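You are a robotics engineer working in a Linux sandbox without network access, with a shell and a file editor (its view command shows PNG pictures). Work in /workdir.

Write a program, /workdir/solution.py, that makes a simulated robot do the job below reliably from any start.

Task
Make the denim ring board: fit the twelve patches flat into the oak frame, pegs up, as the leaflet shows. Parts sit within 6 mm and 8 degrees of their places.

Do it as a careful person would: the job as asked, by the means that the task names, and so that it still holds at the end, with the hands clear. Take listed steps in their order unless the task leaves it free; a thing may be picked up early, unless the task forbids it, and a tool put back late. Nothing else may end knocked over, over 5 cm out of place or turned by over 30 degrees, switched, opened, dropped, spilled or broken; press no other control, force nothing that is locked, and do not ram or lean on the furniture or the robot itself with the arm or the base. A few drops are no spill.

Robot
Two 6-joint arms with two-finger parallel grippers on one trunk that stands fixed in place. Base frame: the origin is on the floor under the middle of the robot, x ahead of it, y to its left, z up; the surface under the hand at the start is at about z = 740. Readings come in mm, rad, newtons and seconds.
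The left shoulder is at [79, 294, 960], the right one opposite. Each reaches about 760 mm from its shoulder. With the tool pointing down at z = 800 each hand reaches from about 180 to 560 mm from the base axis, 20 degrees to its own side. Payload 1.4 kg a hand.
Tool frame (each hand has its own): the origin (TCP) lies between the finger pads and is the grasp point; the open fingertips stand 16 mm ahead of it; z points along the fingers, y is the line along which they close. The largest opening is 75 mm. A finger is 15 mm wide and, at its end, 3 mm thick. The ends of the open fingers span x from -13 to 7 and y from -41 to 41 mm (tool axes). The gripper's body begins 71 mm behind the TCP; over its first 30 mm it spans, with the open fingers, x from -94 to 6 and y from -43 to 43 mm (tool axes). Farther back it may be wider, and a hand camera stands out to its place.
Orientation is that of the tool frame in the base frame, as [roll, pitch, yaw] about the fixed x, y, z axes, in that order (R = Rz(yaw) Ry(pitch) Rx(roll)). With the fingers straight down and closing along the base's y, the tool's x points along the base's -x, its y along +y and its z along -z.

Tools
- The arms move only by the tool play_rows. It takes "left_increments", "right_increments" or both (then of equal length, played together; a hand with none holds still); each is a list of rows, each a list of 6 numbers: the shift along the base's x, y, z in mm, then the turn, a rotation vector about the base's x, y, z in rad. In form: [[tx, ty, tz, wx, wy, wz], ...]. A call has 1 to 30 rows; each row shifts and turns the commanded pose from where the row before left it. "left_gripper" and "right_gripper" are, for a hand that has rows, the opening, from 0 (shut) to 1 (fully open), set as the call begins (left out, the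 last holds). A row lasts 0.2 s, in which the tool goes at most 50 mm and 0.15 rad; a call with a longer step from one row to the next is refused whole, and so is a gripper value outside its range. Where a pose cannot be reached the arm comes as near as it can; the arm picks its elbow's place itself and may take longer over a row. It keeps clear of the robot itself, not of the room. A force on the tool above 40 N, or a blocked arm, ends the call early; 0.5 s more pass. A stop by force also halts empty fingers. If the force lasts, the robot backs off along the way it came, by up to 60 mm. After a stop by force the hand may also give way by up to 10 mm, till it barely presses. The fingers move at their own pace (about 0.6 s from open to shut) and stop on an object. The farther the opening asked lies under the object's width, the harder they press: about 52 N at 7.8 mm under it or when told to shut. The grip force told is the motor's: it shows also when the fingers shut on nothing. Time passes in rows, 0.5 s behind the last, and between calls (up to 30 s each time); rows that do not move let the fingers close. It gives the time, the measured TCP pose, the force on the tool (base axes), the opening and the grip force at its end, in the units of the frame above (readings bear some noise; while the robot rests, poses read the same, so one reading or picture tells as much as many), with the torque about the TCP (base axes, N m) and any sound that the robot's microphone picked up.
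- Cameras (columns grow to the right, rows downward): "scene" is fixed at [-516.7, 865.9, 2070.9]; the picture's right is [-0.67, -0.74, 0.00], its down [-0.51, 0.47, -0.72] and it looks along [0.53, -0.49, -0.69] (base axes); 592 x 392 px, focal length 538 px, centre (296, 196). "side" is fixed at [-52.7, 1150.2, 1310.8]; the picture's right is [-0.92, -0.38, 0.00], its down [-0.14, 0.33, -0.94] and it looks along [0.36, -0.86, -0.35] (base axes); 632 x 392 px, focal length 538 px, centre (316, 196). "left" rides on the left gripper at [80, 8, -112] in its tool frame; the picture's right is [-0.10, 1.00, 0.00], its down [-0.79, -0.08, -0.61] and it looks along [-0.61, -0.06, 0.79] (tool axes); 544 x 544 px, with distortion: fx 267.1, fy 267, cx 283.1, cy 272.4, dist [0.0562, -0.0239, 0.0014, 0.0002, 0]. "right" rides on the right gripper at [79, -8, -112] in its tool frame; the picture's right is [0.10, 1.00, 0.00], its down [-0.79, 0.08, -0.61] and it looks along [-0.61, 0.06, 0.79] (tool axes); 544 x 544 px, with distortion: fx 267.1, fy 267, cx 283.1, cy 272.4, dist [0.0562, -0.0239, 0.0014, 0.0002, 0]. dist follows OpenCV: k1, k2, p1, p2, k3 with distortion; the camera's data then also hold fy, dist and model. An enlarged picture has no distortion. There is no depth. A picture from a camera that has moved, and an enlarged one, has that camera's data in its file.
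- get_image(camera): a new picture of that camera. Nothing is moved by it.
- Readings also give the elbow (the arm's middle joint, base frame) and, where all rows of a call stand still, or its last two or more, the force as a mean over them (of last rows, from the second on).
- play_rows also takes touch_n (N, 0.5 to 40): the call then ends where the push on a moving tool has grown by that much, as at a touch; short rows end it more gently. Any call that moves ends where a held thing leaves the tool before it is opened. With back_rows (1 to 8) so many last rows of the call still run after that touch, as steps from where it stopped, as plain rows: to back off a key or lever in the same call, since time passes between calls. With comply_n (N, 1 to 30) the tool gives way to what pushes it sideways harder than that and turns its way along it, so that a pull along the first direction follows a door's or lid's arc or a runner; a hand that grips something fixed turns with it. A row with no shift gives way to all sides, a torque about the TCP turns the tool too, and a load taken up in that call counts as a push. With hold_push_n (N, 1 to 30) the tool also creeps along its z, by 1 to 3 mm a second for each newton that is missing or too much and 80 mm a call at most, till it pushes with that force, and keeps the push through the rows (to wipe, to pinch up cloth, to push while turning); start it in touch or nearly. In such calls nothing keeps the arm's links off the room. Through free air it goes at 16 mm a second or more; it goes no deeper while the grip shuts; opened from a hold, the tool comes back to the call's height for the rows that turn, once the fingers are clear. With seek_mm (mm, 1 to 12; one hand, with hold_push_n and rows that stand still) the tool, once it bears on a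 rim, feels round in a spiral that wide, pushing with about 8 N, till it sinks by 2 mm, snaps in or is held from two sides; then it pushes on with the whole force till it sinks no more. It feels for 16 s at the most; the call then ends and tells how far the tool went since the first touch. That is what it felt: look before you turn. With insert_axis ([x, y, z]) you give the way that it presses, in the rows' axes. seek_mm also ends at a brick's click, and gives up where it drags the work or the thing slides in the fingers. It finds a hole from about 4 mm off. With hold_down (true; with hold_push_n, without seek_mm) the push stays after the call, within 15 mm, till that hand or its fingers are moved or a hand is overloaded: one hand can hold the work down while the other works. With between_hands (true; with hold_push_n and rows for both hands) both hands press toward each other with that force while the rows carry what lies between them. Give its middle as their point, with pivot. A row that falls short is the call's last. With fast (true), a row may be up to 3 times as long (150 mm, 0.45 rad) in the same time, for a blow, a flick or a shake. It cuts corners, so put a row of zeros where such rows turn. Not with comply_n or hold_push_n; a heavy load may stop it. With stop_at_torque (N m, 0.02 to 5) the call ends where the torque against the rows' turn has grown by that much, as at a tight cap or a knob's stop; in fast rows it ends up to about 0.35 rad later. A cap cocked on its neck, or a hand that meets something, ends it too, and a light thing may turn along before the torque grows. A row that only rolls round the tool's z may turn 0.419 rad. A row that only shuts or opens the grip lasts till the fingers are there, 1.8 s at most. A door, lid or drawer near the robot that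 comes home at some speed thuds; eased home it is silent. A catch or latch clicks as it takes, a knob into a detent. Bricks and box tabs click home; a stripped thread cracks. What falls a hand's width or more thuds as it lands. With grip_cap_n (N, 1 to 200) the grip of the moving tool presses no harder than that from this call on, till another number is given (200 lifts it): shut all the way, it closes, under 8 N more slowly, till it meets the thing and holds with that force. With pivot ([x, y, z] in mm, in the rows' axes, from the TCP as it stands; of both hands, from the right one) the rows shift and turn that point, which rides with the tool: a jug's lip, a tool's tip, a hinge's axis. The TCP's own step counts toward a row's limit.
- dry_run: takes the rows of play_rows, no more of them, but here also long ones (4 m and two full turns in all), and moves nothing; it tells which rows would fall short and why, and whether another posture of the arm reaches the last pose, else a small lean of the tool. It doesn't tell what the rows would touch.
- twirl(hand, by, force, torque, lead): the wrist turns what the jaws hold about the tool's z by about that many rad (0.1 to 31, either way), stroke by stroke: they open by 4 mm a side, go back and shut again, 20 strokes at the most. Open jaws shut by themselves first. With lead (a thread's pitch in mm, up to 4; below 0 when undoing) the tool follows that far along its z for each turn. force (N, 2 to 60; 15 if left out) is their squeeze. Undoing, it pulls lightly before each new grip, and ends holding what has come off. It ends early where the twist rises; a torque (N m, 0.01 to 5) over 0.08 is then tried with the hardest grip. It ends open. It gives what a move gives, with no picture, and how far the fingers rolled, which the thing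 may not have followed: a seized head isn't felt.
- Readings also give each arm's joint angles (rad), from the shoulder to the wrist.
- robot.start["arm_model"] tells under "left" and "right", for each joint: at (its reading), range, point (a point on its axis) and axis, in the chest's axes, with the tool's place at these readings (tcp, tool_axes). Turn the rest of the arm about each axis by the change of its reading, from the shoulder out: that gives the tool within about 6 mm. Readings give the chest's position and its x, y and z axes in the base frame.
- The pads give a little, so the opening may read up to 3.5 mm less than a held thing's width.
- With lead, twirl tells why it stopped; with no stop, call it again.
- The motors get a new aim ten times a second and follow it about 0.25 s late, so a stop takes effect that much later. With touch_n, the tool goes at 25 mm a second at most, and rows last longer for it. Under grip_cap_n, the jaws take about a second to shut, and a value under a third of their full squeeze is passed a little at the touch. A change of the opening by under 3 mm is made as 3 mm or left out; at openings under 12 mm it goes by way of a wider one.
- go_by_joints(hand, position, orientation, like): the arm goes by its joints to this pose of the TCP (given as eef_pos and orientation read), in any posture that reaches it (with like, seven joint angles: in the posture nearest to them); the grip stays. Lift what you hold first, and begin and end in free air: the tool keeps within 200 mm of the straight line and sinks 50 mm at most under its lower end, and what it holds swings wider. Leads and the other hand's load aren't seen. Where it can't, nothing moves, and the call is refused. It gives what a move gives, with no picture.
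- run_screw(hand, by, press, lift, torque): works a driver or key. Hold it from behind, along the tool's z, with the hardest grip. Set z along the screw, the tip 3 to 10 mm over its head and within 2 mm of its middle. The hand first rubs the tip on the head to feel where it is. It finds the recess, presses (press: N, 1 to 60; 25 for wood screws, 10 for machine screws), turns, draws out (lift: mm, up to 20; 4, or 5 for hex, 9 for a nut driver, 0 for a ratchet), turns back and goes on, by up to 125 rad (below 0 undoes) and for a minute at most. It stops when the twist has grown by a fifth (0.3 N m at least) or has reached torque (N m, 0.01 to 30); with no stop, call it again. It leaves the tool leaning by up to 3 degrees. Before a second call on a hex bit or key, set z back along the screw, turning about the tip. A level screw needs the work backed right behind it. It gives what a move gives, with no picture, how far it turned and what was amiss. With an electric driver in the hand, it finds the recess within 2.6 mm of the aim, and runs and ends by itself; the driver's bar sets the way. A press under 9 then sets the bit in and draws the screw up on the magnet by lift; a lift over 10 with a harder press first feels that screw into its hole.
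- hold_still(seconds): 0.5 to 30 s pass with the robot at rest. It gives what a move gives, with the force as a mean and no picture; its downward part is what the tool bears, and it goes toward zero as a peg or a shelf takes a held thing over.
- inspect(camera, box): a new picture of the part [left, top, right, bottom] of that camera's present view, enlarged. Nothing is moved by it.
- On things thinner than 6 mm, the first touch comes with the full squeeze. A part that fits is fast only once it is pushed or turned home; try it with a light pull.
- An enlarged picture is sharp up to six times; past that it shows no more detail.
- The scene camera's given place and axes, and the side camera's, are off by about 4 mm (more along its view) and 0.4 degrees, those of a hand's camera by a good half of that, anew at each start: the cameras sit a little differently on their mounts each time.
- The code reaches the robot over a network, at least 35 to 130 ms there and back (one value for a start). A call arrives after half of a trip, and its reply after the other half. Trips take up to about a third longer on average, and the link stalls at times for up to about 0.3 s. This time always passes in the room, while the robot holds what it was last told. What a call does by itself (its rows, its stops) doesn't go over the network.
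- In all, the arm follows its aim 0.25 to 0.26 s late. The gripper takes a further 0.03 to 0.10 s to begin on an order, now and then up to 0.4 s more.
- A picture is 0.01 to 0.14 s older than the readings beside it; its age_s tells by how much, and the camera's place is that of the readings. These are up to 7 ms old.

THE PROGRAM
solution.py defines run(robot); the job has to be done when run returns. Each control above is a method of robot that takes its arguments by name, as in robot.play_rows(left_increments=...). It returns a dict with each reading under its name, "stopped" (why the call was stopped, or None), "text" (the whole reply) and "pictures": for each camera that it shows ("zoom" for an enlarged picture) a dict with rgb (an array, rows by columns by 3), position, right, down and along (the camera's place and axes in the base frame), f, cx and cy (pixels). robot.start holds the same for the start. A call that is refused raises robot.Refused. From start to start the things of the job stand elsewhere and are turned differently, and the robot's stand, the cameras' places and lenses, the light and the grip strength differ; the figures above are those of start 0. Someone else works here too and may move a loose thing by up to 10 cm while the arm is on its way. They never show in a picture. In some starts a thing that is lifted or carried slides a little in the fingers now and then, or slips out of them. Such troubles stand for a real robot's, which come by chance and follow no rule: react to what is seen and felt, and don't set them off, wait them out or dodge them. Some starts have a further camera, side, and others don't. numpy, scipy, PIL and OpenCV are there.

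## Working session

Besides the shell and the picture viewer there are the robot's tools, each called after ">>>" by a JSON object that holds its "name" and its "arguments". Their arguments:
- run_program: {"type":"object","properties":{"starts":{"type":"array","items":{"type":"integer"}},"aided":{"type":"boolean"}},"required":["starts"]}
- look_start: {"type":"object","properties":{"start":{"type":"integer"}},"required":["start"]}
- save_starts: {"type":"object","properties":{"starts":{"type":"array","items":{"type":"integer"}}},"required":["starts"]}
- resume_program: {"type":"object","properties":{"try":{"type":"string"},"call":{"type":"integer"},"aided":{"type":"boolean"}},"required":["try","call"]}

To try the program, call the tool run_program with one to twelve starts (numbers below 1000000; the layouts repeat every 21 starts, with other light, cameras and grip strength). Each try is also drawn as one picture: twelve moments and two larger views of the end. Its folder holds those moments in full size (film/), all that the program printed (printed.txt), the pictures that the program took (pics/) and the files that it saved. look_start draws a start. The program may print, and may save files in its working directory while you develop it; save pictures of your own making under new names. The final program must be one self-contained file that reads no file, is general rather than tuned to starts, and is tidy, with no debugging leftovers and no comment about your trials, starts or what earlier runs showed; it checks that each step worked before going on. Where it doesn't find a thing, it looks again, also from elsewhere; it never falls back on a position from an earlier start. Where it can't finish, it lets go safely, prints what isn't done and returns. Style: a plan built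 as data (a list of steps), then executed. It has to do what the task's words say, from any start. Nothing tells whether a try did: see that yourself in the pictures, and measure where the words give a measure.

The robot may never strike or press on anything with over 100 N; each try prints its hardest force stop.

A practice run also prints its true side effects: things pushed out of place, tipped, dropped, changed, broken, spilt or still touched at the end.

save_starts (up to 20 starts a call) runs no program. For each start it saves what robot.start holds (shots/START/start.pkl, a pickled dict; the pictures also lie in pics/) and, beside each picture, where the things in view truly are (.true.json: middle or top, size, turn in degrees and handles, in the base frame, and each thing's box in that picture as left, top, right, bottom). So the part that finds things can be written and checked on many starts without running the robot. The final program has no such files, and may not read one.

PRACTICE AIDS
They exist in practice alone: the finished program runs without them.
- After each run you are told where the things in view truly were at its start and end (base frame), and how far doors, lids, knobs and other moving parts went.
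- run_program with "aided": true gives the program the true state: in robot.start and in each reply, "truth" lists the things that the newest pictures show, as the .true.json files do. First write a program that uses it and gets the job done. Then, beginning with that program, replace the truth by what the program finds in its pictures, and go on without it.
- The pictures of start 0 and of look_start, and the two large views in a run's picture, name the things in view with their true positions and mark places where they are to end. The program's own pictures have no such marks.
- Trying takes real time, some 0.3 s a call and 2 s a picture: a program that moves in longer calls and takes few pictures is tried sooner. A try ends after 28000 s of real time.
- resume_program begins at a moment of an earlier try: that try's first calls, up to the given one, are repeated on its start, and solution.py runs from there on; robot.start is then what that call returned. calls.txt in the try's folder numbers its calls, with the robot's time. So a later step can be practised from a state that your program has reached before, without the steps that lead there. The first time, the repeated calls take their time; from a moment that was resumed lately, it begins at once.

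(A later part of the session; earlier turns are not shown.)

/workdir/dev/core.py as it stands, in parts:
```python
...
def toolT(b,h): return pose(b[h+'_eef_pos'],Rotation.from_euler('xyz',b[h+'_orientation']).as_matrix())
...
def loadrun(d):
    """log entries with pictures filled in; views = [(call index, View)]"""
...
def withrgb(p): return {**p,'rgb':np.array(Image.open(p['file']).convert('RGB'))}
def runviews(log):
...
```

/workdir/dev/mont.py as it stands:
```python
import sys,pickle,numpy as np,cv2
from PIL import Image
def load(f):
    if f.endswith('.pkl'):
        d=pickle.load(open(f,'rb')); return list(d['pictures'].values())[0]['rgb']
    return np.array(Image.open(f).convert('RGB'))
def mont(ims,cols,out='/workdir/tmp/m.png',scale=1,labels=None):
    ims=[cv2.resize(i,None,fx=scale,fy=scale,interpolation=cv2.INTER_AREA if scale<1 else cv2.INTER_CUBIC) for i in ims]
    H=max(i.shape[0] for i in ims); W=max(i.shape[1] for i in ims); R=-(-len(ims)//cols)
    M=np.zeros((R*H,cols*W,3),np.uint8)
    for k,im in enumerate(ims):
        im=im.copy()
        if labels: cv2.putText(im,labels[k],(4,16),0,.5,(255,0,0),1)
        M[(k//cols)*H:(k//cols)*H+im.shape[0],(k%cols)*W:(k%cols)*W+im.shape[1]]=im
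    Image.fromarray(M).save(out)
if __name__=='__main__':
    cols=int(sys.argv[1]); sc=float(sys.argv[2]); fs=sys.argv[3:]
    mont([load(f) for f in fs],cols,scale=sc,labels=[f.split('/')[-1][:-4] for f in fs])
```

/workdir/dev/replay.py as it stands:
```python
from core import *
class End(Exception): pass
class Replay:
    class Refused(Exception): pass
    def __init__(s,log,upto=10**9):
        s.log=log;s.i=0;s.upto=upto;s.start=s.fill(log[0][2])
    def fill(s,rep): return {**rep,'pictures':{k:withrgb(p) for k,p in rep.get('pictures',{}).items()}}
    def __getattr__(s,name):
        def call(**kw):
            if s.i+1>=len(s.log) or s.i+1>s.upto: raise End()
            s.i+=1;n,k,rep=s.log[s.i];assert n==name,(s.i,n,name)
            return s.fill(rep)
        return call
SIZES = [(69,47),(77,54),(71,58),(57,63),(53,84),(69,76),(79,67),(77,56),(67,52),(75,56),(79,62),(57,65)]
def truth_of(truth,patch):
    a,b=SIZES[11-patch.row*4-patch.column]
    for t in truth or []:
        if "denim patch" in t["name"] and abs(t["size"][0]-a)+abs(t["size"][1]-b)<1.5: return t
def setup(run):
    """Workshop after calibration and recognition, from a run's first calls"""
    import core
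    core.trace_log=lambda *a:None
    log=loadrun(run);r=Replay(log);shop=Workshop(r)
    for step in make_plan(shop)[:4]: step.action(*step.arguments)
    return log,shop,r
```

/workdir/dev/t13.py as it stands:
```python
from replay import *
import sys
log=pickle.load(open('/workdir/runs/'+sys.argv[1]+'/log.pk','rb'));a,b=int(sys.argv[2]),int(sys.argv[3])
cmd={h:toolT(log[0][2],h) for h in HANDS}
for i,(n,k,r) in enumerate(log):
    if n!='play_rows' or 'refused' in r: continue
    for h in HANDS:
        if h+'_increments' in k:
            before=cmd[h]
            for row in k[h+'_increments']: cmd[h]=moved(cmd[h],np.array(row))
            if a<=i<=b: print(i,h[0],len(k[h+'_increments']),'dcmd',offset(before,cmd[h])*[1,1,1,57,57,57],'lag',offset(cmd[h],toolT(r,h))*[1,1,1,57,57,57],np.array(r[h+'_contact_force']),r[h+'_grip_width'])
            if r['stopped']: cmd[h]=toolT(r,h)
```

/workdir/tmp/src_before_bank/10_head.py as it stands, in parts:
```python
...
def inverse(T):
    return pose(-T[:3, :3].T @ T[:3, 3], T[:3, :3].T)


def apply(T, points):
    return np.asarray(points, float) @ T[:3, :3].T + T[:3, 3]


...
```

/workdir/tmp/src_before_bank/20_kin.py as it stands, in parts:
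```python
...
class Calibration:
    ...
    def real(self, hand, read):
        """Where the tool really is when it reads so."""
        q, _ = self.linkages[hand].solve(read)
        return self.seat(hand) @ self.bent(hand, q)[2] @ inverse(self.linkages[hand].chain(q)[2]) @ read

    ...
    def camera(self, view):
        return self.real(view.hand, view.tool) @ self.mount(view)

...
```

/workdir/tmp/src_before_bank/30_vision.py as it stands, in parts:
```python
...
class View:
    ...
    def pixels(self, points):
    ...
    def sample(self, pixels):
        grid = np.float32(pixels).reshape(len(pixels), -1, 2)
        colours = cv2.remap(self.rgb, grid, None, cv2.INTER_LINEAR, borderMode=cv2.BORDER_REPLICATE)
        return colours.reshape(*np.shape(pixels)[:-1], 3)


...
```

```bash
cd /workdir/dev && for s in 7 2 13 15; do echo == $s; grep -v "frame share\|shift" ../runs/018_start$s/trace.txt | head -42 | cut -c1-170; done; python3 t13.py 018_start7 72 86
```

```text
== 7
70 carry grey #7 cost 19.4 left hd -40 pitch 69 bank 41 from [800.5 187.1 739.9 100.0] to [280.0 140.0]
79 at peg [0.6 -0.6 1.6]
83 grip 0.0
83 trouble grey patch 4 of row 2 the fingers missed the peg (opening 0 mm)
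89 carry grey #7 cost 18.5 left hd -40 pitch 69 bank 41 from [799.6 185.4 744.9 99.7] to [280.0 140.0]
92 fit share 0.06 n 4
96 carry grey #7 cost 22.6 left hd -40 pitch 74 bank 55 from [815.6 243.3 739.9 105.0] to [280.0 140.0]
104 at peg [1.9 -0.6 4.7]
104 grip 37.9
104 trouble grey patch 4 of row 2 the fingers missed the peg (opening 38 mm)
110 carry grey #7 cost 21.1 left hd -35 pitch 72 bank 48 from [813.8 241.2 743.8 105.2] to [280.0 140.0]
117 at peg [2.4 -1.2 6.6]
117 grip 37.9
117 trouble grey patch 4 of row 2 the fingers missed the peg (opening 38 mm)
123 carry grey #7 cost 22.5 left hd -40 pitch 74 bank 55 from [817.5 239.3 745.2 105.3] to [280.0 140.0]
129 at peg [2.0 -0.4 6.9]
129 grip 37.9
129 trouble grey patch 4 of row 2 the fingers missed the peg (opening 38 mm)
== 2
73 carry pale #3 cost 16.0 right hd 45 pitch 66 bank -34 from [795.6 -238.2 740.1 95.0] to [320.0 -20.0]
80 at peg [0.9 0.0 0.1]
84 grip 12.4
95 carry pale #3 cost 0.8 left hd -100 pitch 20 bank 0 from [320.9 -19.5 740.1 145.0] to frame
101 at peg [-0.7 -0.5 0.9]
102 grip 12.4
102 way [5.5 -5.0][-0.8 1.2][6.2]
107 sight #3 [10.5 -9.7 51.5][0.4 -0.6 -0.5] TRUE[11.0 -10.8 60.0 98.0 0.0 1.0]
111 sight #3 [3.4 -2.3 19.4][-0.2 -0.1 0.9] TRUE[4.0 -2.8 28.0 66.0 1.0 0.0]
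115 sight #3 [4.2 -4.4 16.8][0.1 -0.0 0.1] TRUE[5.0 -4.8 26.0 63.0 0.0 0.0]
119 sight #3 [3.8 -3.3 -0.7][0.2 -0.1 -0.1] TRUE[5.0 -4.8 9.0 46.0 0.0 0.0]
123 sight #3 [-0.8 2.6 -0.9][-0.1 -0.3 -0.5] TRUE[0.0 1.2 9.0 46.0 0.0 0.0]
128 seat #3 [0.1 1.0 0.0][-0.1 -0.2 -0.5] TRUE[0.0 0.2 9.0 46.0 0.0 0.0]
== 13
70 carry pale #3 cost 14.7 right hd 5 pitch 61 bank -18 from [755.9 -492.3 740.1 165.0] to [280.0 20.0]
76 at peg [-0.5 0.0 0.2]
80 grip 12.6
91 carry pale #3 cost 2.5 left hd -60 pitch 35 bank 0 from [279.3 19.7 740.1 -125.0] to frame
99 at peg [-0.1 -0.2 -0.4]
100 grip 12.5
100 way [5.5 -5.0][-0.8 1.2][6.2]
105 sight #3 [9.1 -9.0 49.8][-0.5 -0.0 -1.1] TRUE[9.0 -10.8 59.0 96.0 -1.0 0.0]
109 sight #3 [2.1 -2.6 20.0][0.2 -0.0 0.8] TRUE[2.0 -3.8 29.0 66.0 1.0 0.0]
113 sight #3 [3.6 -4.1 15.5][0.1 -0.1 0.4] TRUE[3.0 -5.8 25.0 62.0 1.0 0.0]
117 sight #3 [4.5 -2.9 3.1][0.4 -0.2 0.6] TRUE[4.0 -3.8 12.0 49.0 1.0 0.0]
121 sight #3 [3.2 1.1 0.4][-0.3 -0.8 -0.9] TRUE[3.0 0.2 9.0 47.0 -1.0 1.0]
125 sight #3 [0.8 2.1 -0.1][-0.1 -0.5 0.2] TRUE[0.0 1.2 9.0 46.0 0.0 0.0]
130 seat #3 [-0.1 1.7 0.0][-0.2 -0.3 -0.2] TRUE[0.0 1.2 9.0 46.0 0.0 0.0]
== 15
70 carry grey #7 cost 12.5 left hd -15 pitch 61 bank 18 from [791.8 289.3 740.0 35.0] to [560.0 380.0]
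78 at peg [-1.5 1.2 -4.3]
78 grip 38.0
78 trouble grey patch 4 of row 2 the fingers missed the peg (opening 38 mm)
83 carry grey #7 cost 12.7 left hd -15 pitch 61 bank 18 from [794.5 292.2 742.4 34.1] to [560.0 380.0]
91 at peg [-0.0 0.7 -1.4]
95 grip 12.5
105 carry grey #7 cost 0.5 left hd 45 pitch 15 bank 0 from [561.8 378.4 740.0 19.2] to frame
109 carry grey #7 cost 0.5 left hd 40 pitch 15 bank 0 from [576.3 372.8 740.2 9.7] to frame
114 at peg [0.5 -0.1 0.8]
115 grip 12.7
115 way [5.5 0.0][-0.5 4.2][6.2]
120 sight #7 [2.1 -0.8 52.2][-0.2 0.2 1.0] TRUE[2.0 -0.8 61.0 98.0 1.0 0.0]
124 sight #7 [5.1 2.5 19.8][0.3 -0.1 -0.3] TRUE[4.0 2.2 29.0 66.0 0.0 0.0]
128 sight #7 [5.5 2.1 -0.1][0.3 0.0 -0.3] TRUE[5.0 1.2 9.0 46.0 0.0 0.0]
132 sight #7 [0.9 7.6 0.1][0.1 -0.9 -0.2] TRUE[-0.0 7.2 9.0 47.0 0.0 1.0]
136 sight #7 [0.8 6.6 0.1][0.2 -0.8 -0.1] TRUE[-0.0 6.2 9.0 47.0 0.0 1.0]
141 seat #7 [0.3 6.5 0.0][0.1 0.1 -0.1] TRUE[-0.0 6.2 9.0 46.0 0.0 0.0]
141 carry grey #7 cost 0.0 left hd -25 pitch 15 bank 0 from [518.5 75.3 749.0 -90.1] to frame
146 at peg [-0.8 0.8 0.8]
147 grip 12.7
150 sight #7 [0.7 7.5 -0.3][0.5 0.2 0.0] TRUE[-0.0 7.2 9.0 46.0 0.0 0.0]
154 sight #7 [0.4 10.0 0.4][0.5 -0.9 -0.2] TRUE[-1.0 9.2 9.0 47.0 0.0 1.0]
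158 sight #7 [0.1 6.7 0.4][0.5 -0.5 0.2] TRUE[-1.0 6.2 9.0 47.0 0.0 1.0]
163 seat #7 [0.1 6.2 0.0][0.2 0.2 -0.1] TRUE[-1.0 6.2 9.0 46.0 0.0 0.0]
163 carry grey #7 cost 0.0 left hd -25 pitch 15 bank 0 from [518.2 75.5 749.0 -90.1] to frame
168 at peg [-0.2 0.3 0.9]
169 grip 12.6
172 sight #7 [0.6 6.5 -0.2][0.2 0.1 -0.1] TRUE[-1.0 6.2 9.0 46.0 0.0 0.0]
176 sight #7 [0.5 8.5 0.1][0.6 -0.8 -0.1] TRUE[-1.0 8.2 9.0 47.0 0.0 1.0]
180 sight #7 [0.2 7.6 0.3][0.1 -0.6 0.1] TRUE[-1.0 7.2 9.0 47.0 0.0 1.0]
185 seat #7 [0.1 7.1 0.0][0.2 0.2 -0.1] TRUE[-1.0 7.2 9.0 46.0 0.0 0.0]
185 carry grey #7 cost 0.0 left hd -25 pitch 15 bank 0 from [519.1 75.5 749.0 -90.1] to frame
190 at peg [-0.2 0.7 -0.5]
191 grip 12.7
194 sight #7 [0.5 7.5 -0.2][0.3 -0.1 -0.1] TRUE[-1.0 7.2 9.0 46.0 0.0 0.0]
198 sight #7 [0.5 8.5 0.2][0.2 -0.7 -0.2] TRUE[-1.0 8.2 9.0 47.0 0.0 1.0]
202 sight #7 [0.2 7.0 0.2][0.3 -0.6 0.1] TRUE[-1.0 6.2 9.0 47.0 0.0 1.0]
207 seat #7 [0.1 6.5 0.0][0.2 0.2 0.0] TRUE[-1.0 6.2 9.0 46.0 0.0 0.0]
207 carry grey #7 cost 0.0 left hd -25 pitch 15 bank 0 from [518.5 75.5 749.0 -90.0] to frame
214 at peg [-0.2 0.0 -0.7]
215 grip 12.6
72 l 1 dcmd [ -3.1    5.31 -11.53   0.06   0.82   0.05] lag [ 0.91 -1.92  1.76  0.1   0.06  0.19] [-10.7   1.1   2.5] 38.1
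73 l 2 dcmd [0. 0. 0. 0. 0. 0.] lag [ 0.91 -2.22  2.06  0.1   0.06  0.19] [-2.4 -0.7  0.4] 38.1
75 l 6 dcmd [ -1.29  -1.91 -53.14   0.09  -0.52  -0.01] lag [ 4.   -2.31 10.69 -0.16 -0.98  0.08] [ 9.1 -2.  -2.3] 38.1
76 l 2 dcmd [-0.7  -2.42 -2.55  0.07  0.13 -0.1 ] lag [ 4.6  -1.99 12.74 -0.18 -1.38 -0.01] [ 6.2 -0.4  0.1] 38.1
77 l 2 dcmd [-0.6  -0.74 -2.16  0.03  0.34  0.04] lag [ 5.7  -1.75 14.4  -0.32 -2.21 -0.11] [ 6.1 -0.6 -0.3] 38.1
78 l 2 dcmd [-0.94 -0.35 -1.78  0.12  0.73  0.1 ] lag [ 6.74 -1.41 15.88 -0.38 -2.63 -0.23] [ 2.5 -0.5  0.8] 37.9
79 l 1 dcmd [-1.06 -0.34 -1.52  0.07  0.49  0.11] lag [ 7.   -2.06 17.1  -0.39 -2.59 -0.26] [-11.8   1.4   5.6] 38.1
81 l 1 dcmd [0. 0. 0. 0. 0. 0.] lag [ 8.1  -5.66 21.9  -0.52 -2.72 -0.83] [ 1.9 -0.3  2. ] 0.0
82 l 2 dcmd [0. 0. 0. 0. 0. 0.] lag [ 8.1  -5.66 21.8  -0.52 -2.72 -0.83] [1.6 0.1 0.6] 0.0
85 l 1 dcmd [0. 0. 0. 0. 0. 0.] lag [ 5.6  -3.66 15.7  -0.11 -1.87 -0.26] [-1.9  0.3  2.3] 38.1
86 l 2 dcmd [0. 0. 0. 0. 0. 0.] lag [ 5.6  -3.66 15.7  -0.11 -1.87 -0.26] [-3.1 -1.1  2.7] 38.1
```

```bash
cd /workdir/dev && python3 - <<'E'
from core import *
ims=[];lab=[]
for run,rng in (('018_start7',(70,95)),('018_start2',(73,86)),('018_start15',(70,97))):
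    log=loadrun(run)
    for i in range(*rng):
        for p in log[i][2].get('pictures',{}).values(): ims.append(cv2.resize(withrgb(p)['rgb'],(400,400)));lab.append(run[-2:]+':'+str(i))
mont(ims,5,labels=lab)
E
python3 t13.py 018_start15 70 92; python3 t13.py 018_start2 73 92
```

```text
71 l 15 dcmd [293.69 275.9  -37.25  -2.99 -47.1   13.73] lag [ 0.06 -2.83  1.22  0.19 -0.04 -0.02] [-14.6   0.2   1.7] 38.0
72 l 2 dcmd [0. 0. 0. 0. 0. 0.] lag [-0.84 -3.03 -0.98  0.24  0.45  0.01] [-8.   0.1  0.1] 38.0
74 l 6 dcmd [  2.46   2.66 -55.61   0.14  -0.14   0.  ] lag [-0.4  -1.99  1.13  0.03  0.51  0.12] [-7.7  0.   1.4] 38.0
75 l 3 dcmd [ 0.35  1.57 -4.12 -0.03 -0.41 -0.09] lag [ 0.25 -3.46  2.35  0.13  0.32  0.08] [-9.   0.5  2.7] 38.0
76 l 2 dcmd [-0.5   1.49 -1.77 -0.09  0.07  0.02] lag [ 1.95 -4.25  3.62  0.2  -0.1   0.11] [ 7.1 -0.6 -1.6] 38.0
77 l 2 dcmd [-1.48  0.93 -1.35 -0.07  0.35 -0.02] lag [ 1.13 -2.98 -1.63  0.25 -0.29  0.23] [ 6.6  0.1 -0.5] 38.0
78 l 3 dcmd [ 0.36 -0.82  3.91 -0.05  0.22 -0.1 ] lag [-0.22 -1.96 -4.95  0.21 -0.28 -0.12] [ 3.1 -0.9 -1.4] 38.0
80 l 1 dcmd [0. 0. 0. 0. 0. 0.] lag [-0.32 -1.96 -5.05  0.19 -0.34  0.04] [ 3.7  0.  -1. ] 38.0
81 l 2 dcmd [0. 0. 0. 0. 0. 0.] lag [-0.32 -1.96 -5.05  0.19 -0.34  0.04] [ 3.6  0.  -0.2] 38.0
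83 l 5 dcmd [-0.16 -1.82 54.54  0.19 -0.34  0.04] lag [ -1.26  -1.34 -10.59   0.06   0.85  -0.08] [-6.2  1.7 -0.3] 38.0
84 l 1 dcmd [ 1.59 -1.22  4.38  0.04  0.11  0.16] lag [ 1.25 -0.92  0.23 -0.05 -0.26 -0.3 ] [-3.6 -0.1 -0.4] 38.0
85 l 2 dcmd [0. 0. 0. 0. 0. 0.] lag [ 1.25 -1.02  0.43 -0.03 -0.28 -0.25] [-3.4  0.1  0.2] 38.0
87 l 6 dcmd [ -0.1   -2.37 -55.61  -0.02  -0.04  -0.  ] lag [-0.05  0.25  1.14  0.04  0.4  -0.31] [-3.3 -0.2  1. ] 38.0
88 l 3 dcmd [ 0.07 -0.18 -4.14 -0.02 -0.31  0.25] lag [ 0.98  0.23  2.28  0.02  0.23 -0.24] [-4.3  1.   0.2] 38.0
89 l 1 dcmd [-0.85 -0.04 -1.7   0.    0.07 -0.  ] lag [ 0.33  0.57 -1.41  0.04  0.28 -0.17] [ 7.4 -0.6 -1. ] 38.0
90 l 2 dcmd [ 0.34 -0.29  2.61 -0.02 -0.03 -0.06] lag [-0.31  0.46 -4.42  0.04  0.33 -0.15] [-1.   0.5 -0.3] 38.0
91 l 2 dcmd [ 0.58  0.03  2.93 -0.   -0.05 -0.03] lag [-0.19  1.13 -5.05  0.11  0.47 -0.01] [-13.8   0.5   1.7] 38.0
74 l 12 dcmd [-11.87 387.09  52.99   3.19  10.52  72.4 ] lag [-2.24 -2.61 -2.01  0.02 -0.21  0.05] [-4.6 -1.6 -4.2] 0.0
75 r 20 dcmd [ 520.28  193.63 -161.57  -21.77  -67.01   79.35] lag [ 0.11  0.93  0.81  0.13 -0.13 -0.12] [-16.7  -0.7   2.2] 38.0
76 r 2 dcmd [0. 0. 0. 0. 0. 0.] lag [ 0.81 -0.17  1.31  0.13 -0.21 -0.2 ] [-4.6  0.5  0.9] 38.0
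78 r 7 dcmd [  3.65  -4.38 -56.36  -0.25  -0.12  -0.  ] lag [-0.84  1.62 -1.33  0.09  0.32 -0.2 ] [-7.6 -0.3  2.2] 38.0
79 r 2 dcmd [ 0.67 -1.29 -2.13 -0.07 -0.26  0.16] lag [ 1.38  0.9   2.8   0.16 -0.13 -0.12] [-16.6  -0.3   4.3] 38.0
80 r 3 dcmd [-1.67  0.31 -3.71 -0.08  0.31 -0.03] lag [ 1.85  0.99  1.91  0.35 -0.35 -0.01] [ 3.5  0.3 -1.2] 38.0
82 r 1 dcmd [0. 0. 0. 0. 0. 0.] lag [ 6.65  5.19 15.41  0.41 -2.24  0.58] [13.3  0.5 -2.4] 12.4
83 r 2 dcmd [0. 0. 0. 0. 0. 0.] lag [ 6.25  3.29 14.51  0.46 -2.24  0.46] [4.4 0.8 0.8] 12.4
85 r 6 dcmd [ 6.37  3.08 74.86  0.46 -2.24  0.46] lag [ -0.91  -0.68 -13.55   0.01   1.11   0.1 ] [ 1.1  0.4 -4. ] 12.4
86 r 1 dcmd [ 0.91  0.68 13.55 -0.01 -1.11 -0.1 ] lag [-0.43 -1.17 -6.2   0.09  0.83  0.05] [-8.1 -0.1  1.5] 12.4
87 r 23 dcmd [-471.75  222.69   -4.52   13.24   33.95   47.73] lag [-0.58 -2.16 -1.57 -0.23 -0.45 -0.32] [ 1.8  0.5 -0.3] 12.4
88 r 1 dcmd [ -0.33   1.48 -11.98  -0.41   1.2    0.86] lag [-1.45 -1.94 -2.1  -0.27  0.11 -0.6 ] [-4.8 -3.   0.7] 12.4
89 r 6 dcmd [ -0.46   0.42 -57.26  -0.     0.01  -0.  ] lag [ 1.11 -0.96  0.47 -0.38  0.05 -0.42] [-0.4 -0.4  1.6] 12.4
90 r 3 dcmd [-1.35 -0.96 -4.85  0.12 -0.41  0.09] lag [ 1.86 -0.8   0.41 -0.13  0.24 -0.44] [-0.3  0.6  0.3] 12.4
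92 r 1 dcmd [0. 0. 0. 0. 0. 0.] lag [ 1.56 -0.4   0.41 -0.2  -0.04 -0.26] [ 1.1 -0.6  0.2] 38.4
```

View /workdir/tmp/m.png

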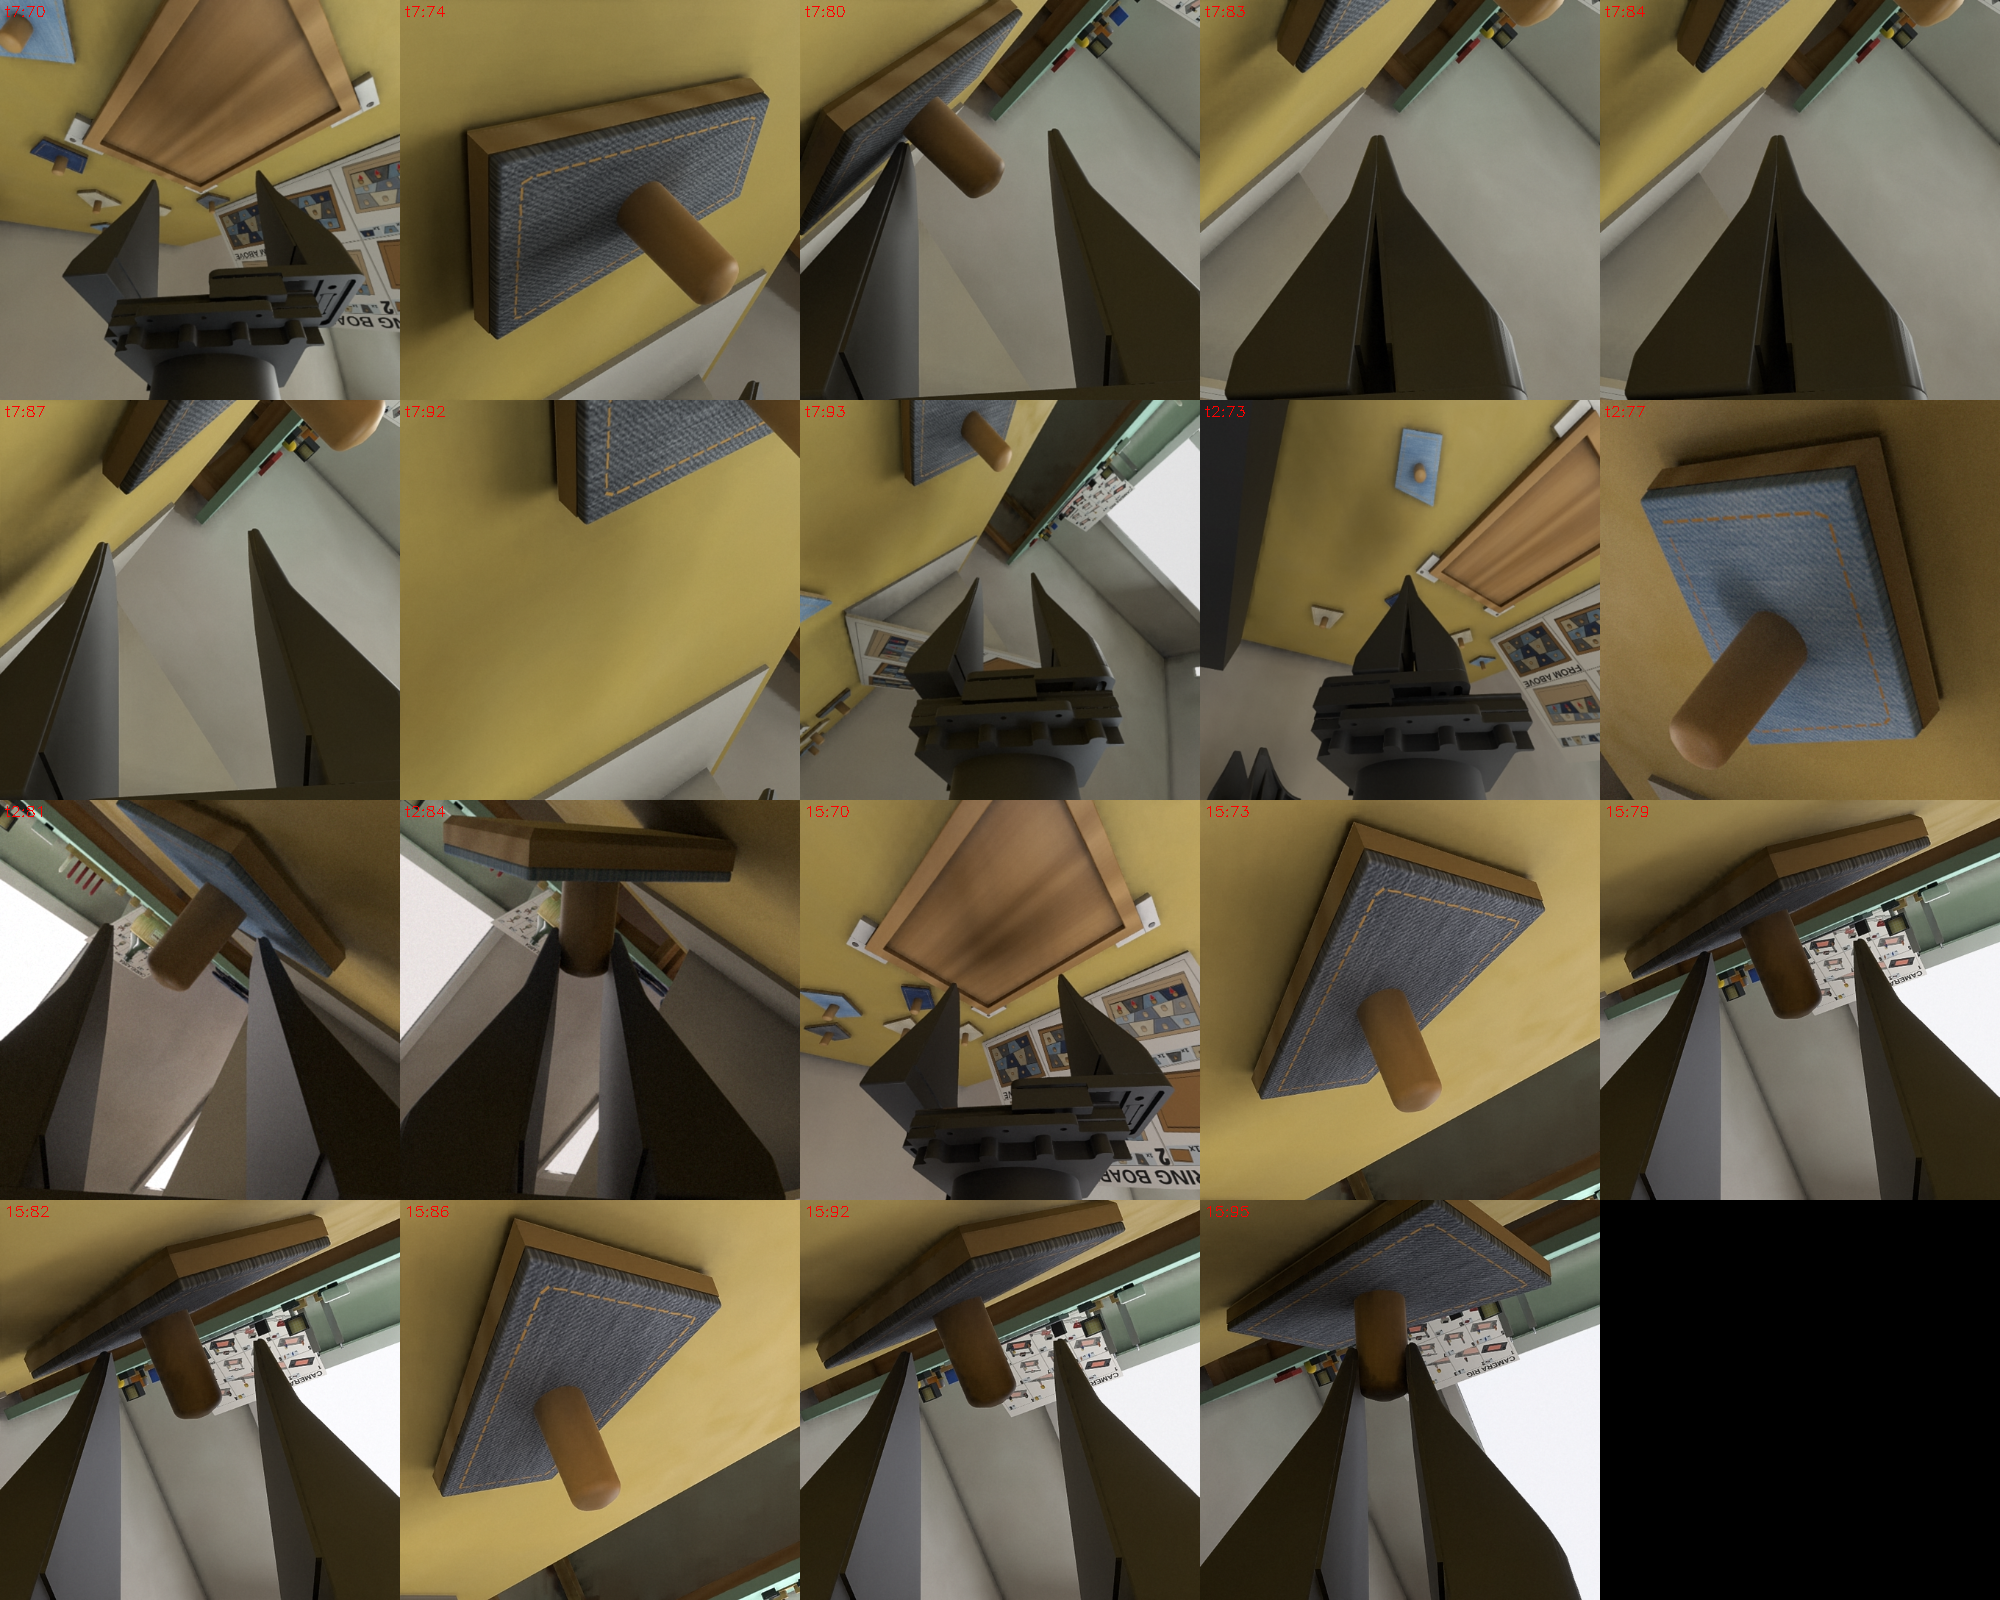

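```bash
cd /workdir/dev && cat > t34.py <<'E'
from replay import *
log,shop,r=setup('017_start2')
V=[v for v in runviews(log) if v.call==78][0]
cam=shop.calibration.camera(V);tool=shop.calibration.real('right',toolT(V.last,'right'))
T=inverse(cam)@tool
print(inverse(T)[:3,3],V.last['right_grip_width'])
ims=[]
for y in (19,):
    xs=np.arange(-110,110,.2);zs=np.arange(30,-190,-.2)
    P=np.stack([*np.meshgrid(xs,zs)],-1);P=np.stack([P[...,0],0*P[...,0]+y,P[...,1]],-1)
    im=np.clip(V.sample(V.pixels(apply(T,P)))*1.8,0,255).astype('uint8').copy()
    for x in range(-100,101,10): cv2.line(im,(int((x+110)*5),0),(int((x+110)*5),1100),(0,255,255) if x==0 else (0,120,120),1)
    for z in range(20,-190,-10): cv2.line(im,(0,int((30-z)*5)),(1100,int((30-z)*5)),(0,255,255) if z==0 else (0,120,120),1)
    ims.append(im)
mont(ims,1)
E
python3 t34.py
```

```text
[ -19.5   278.54 -166.79] 38.0
```

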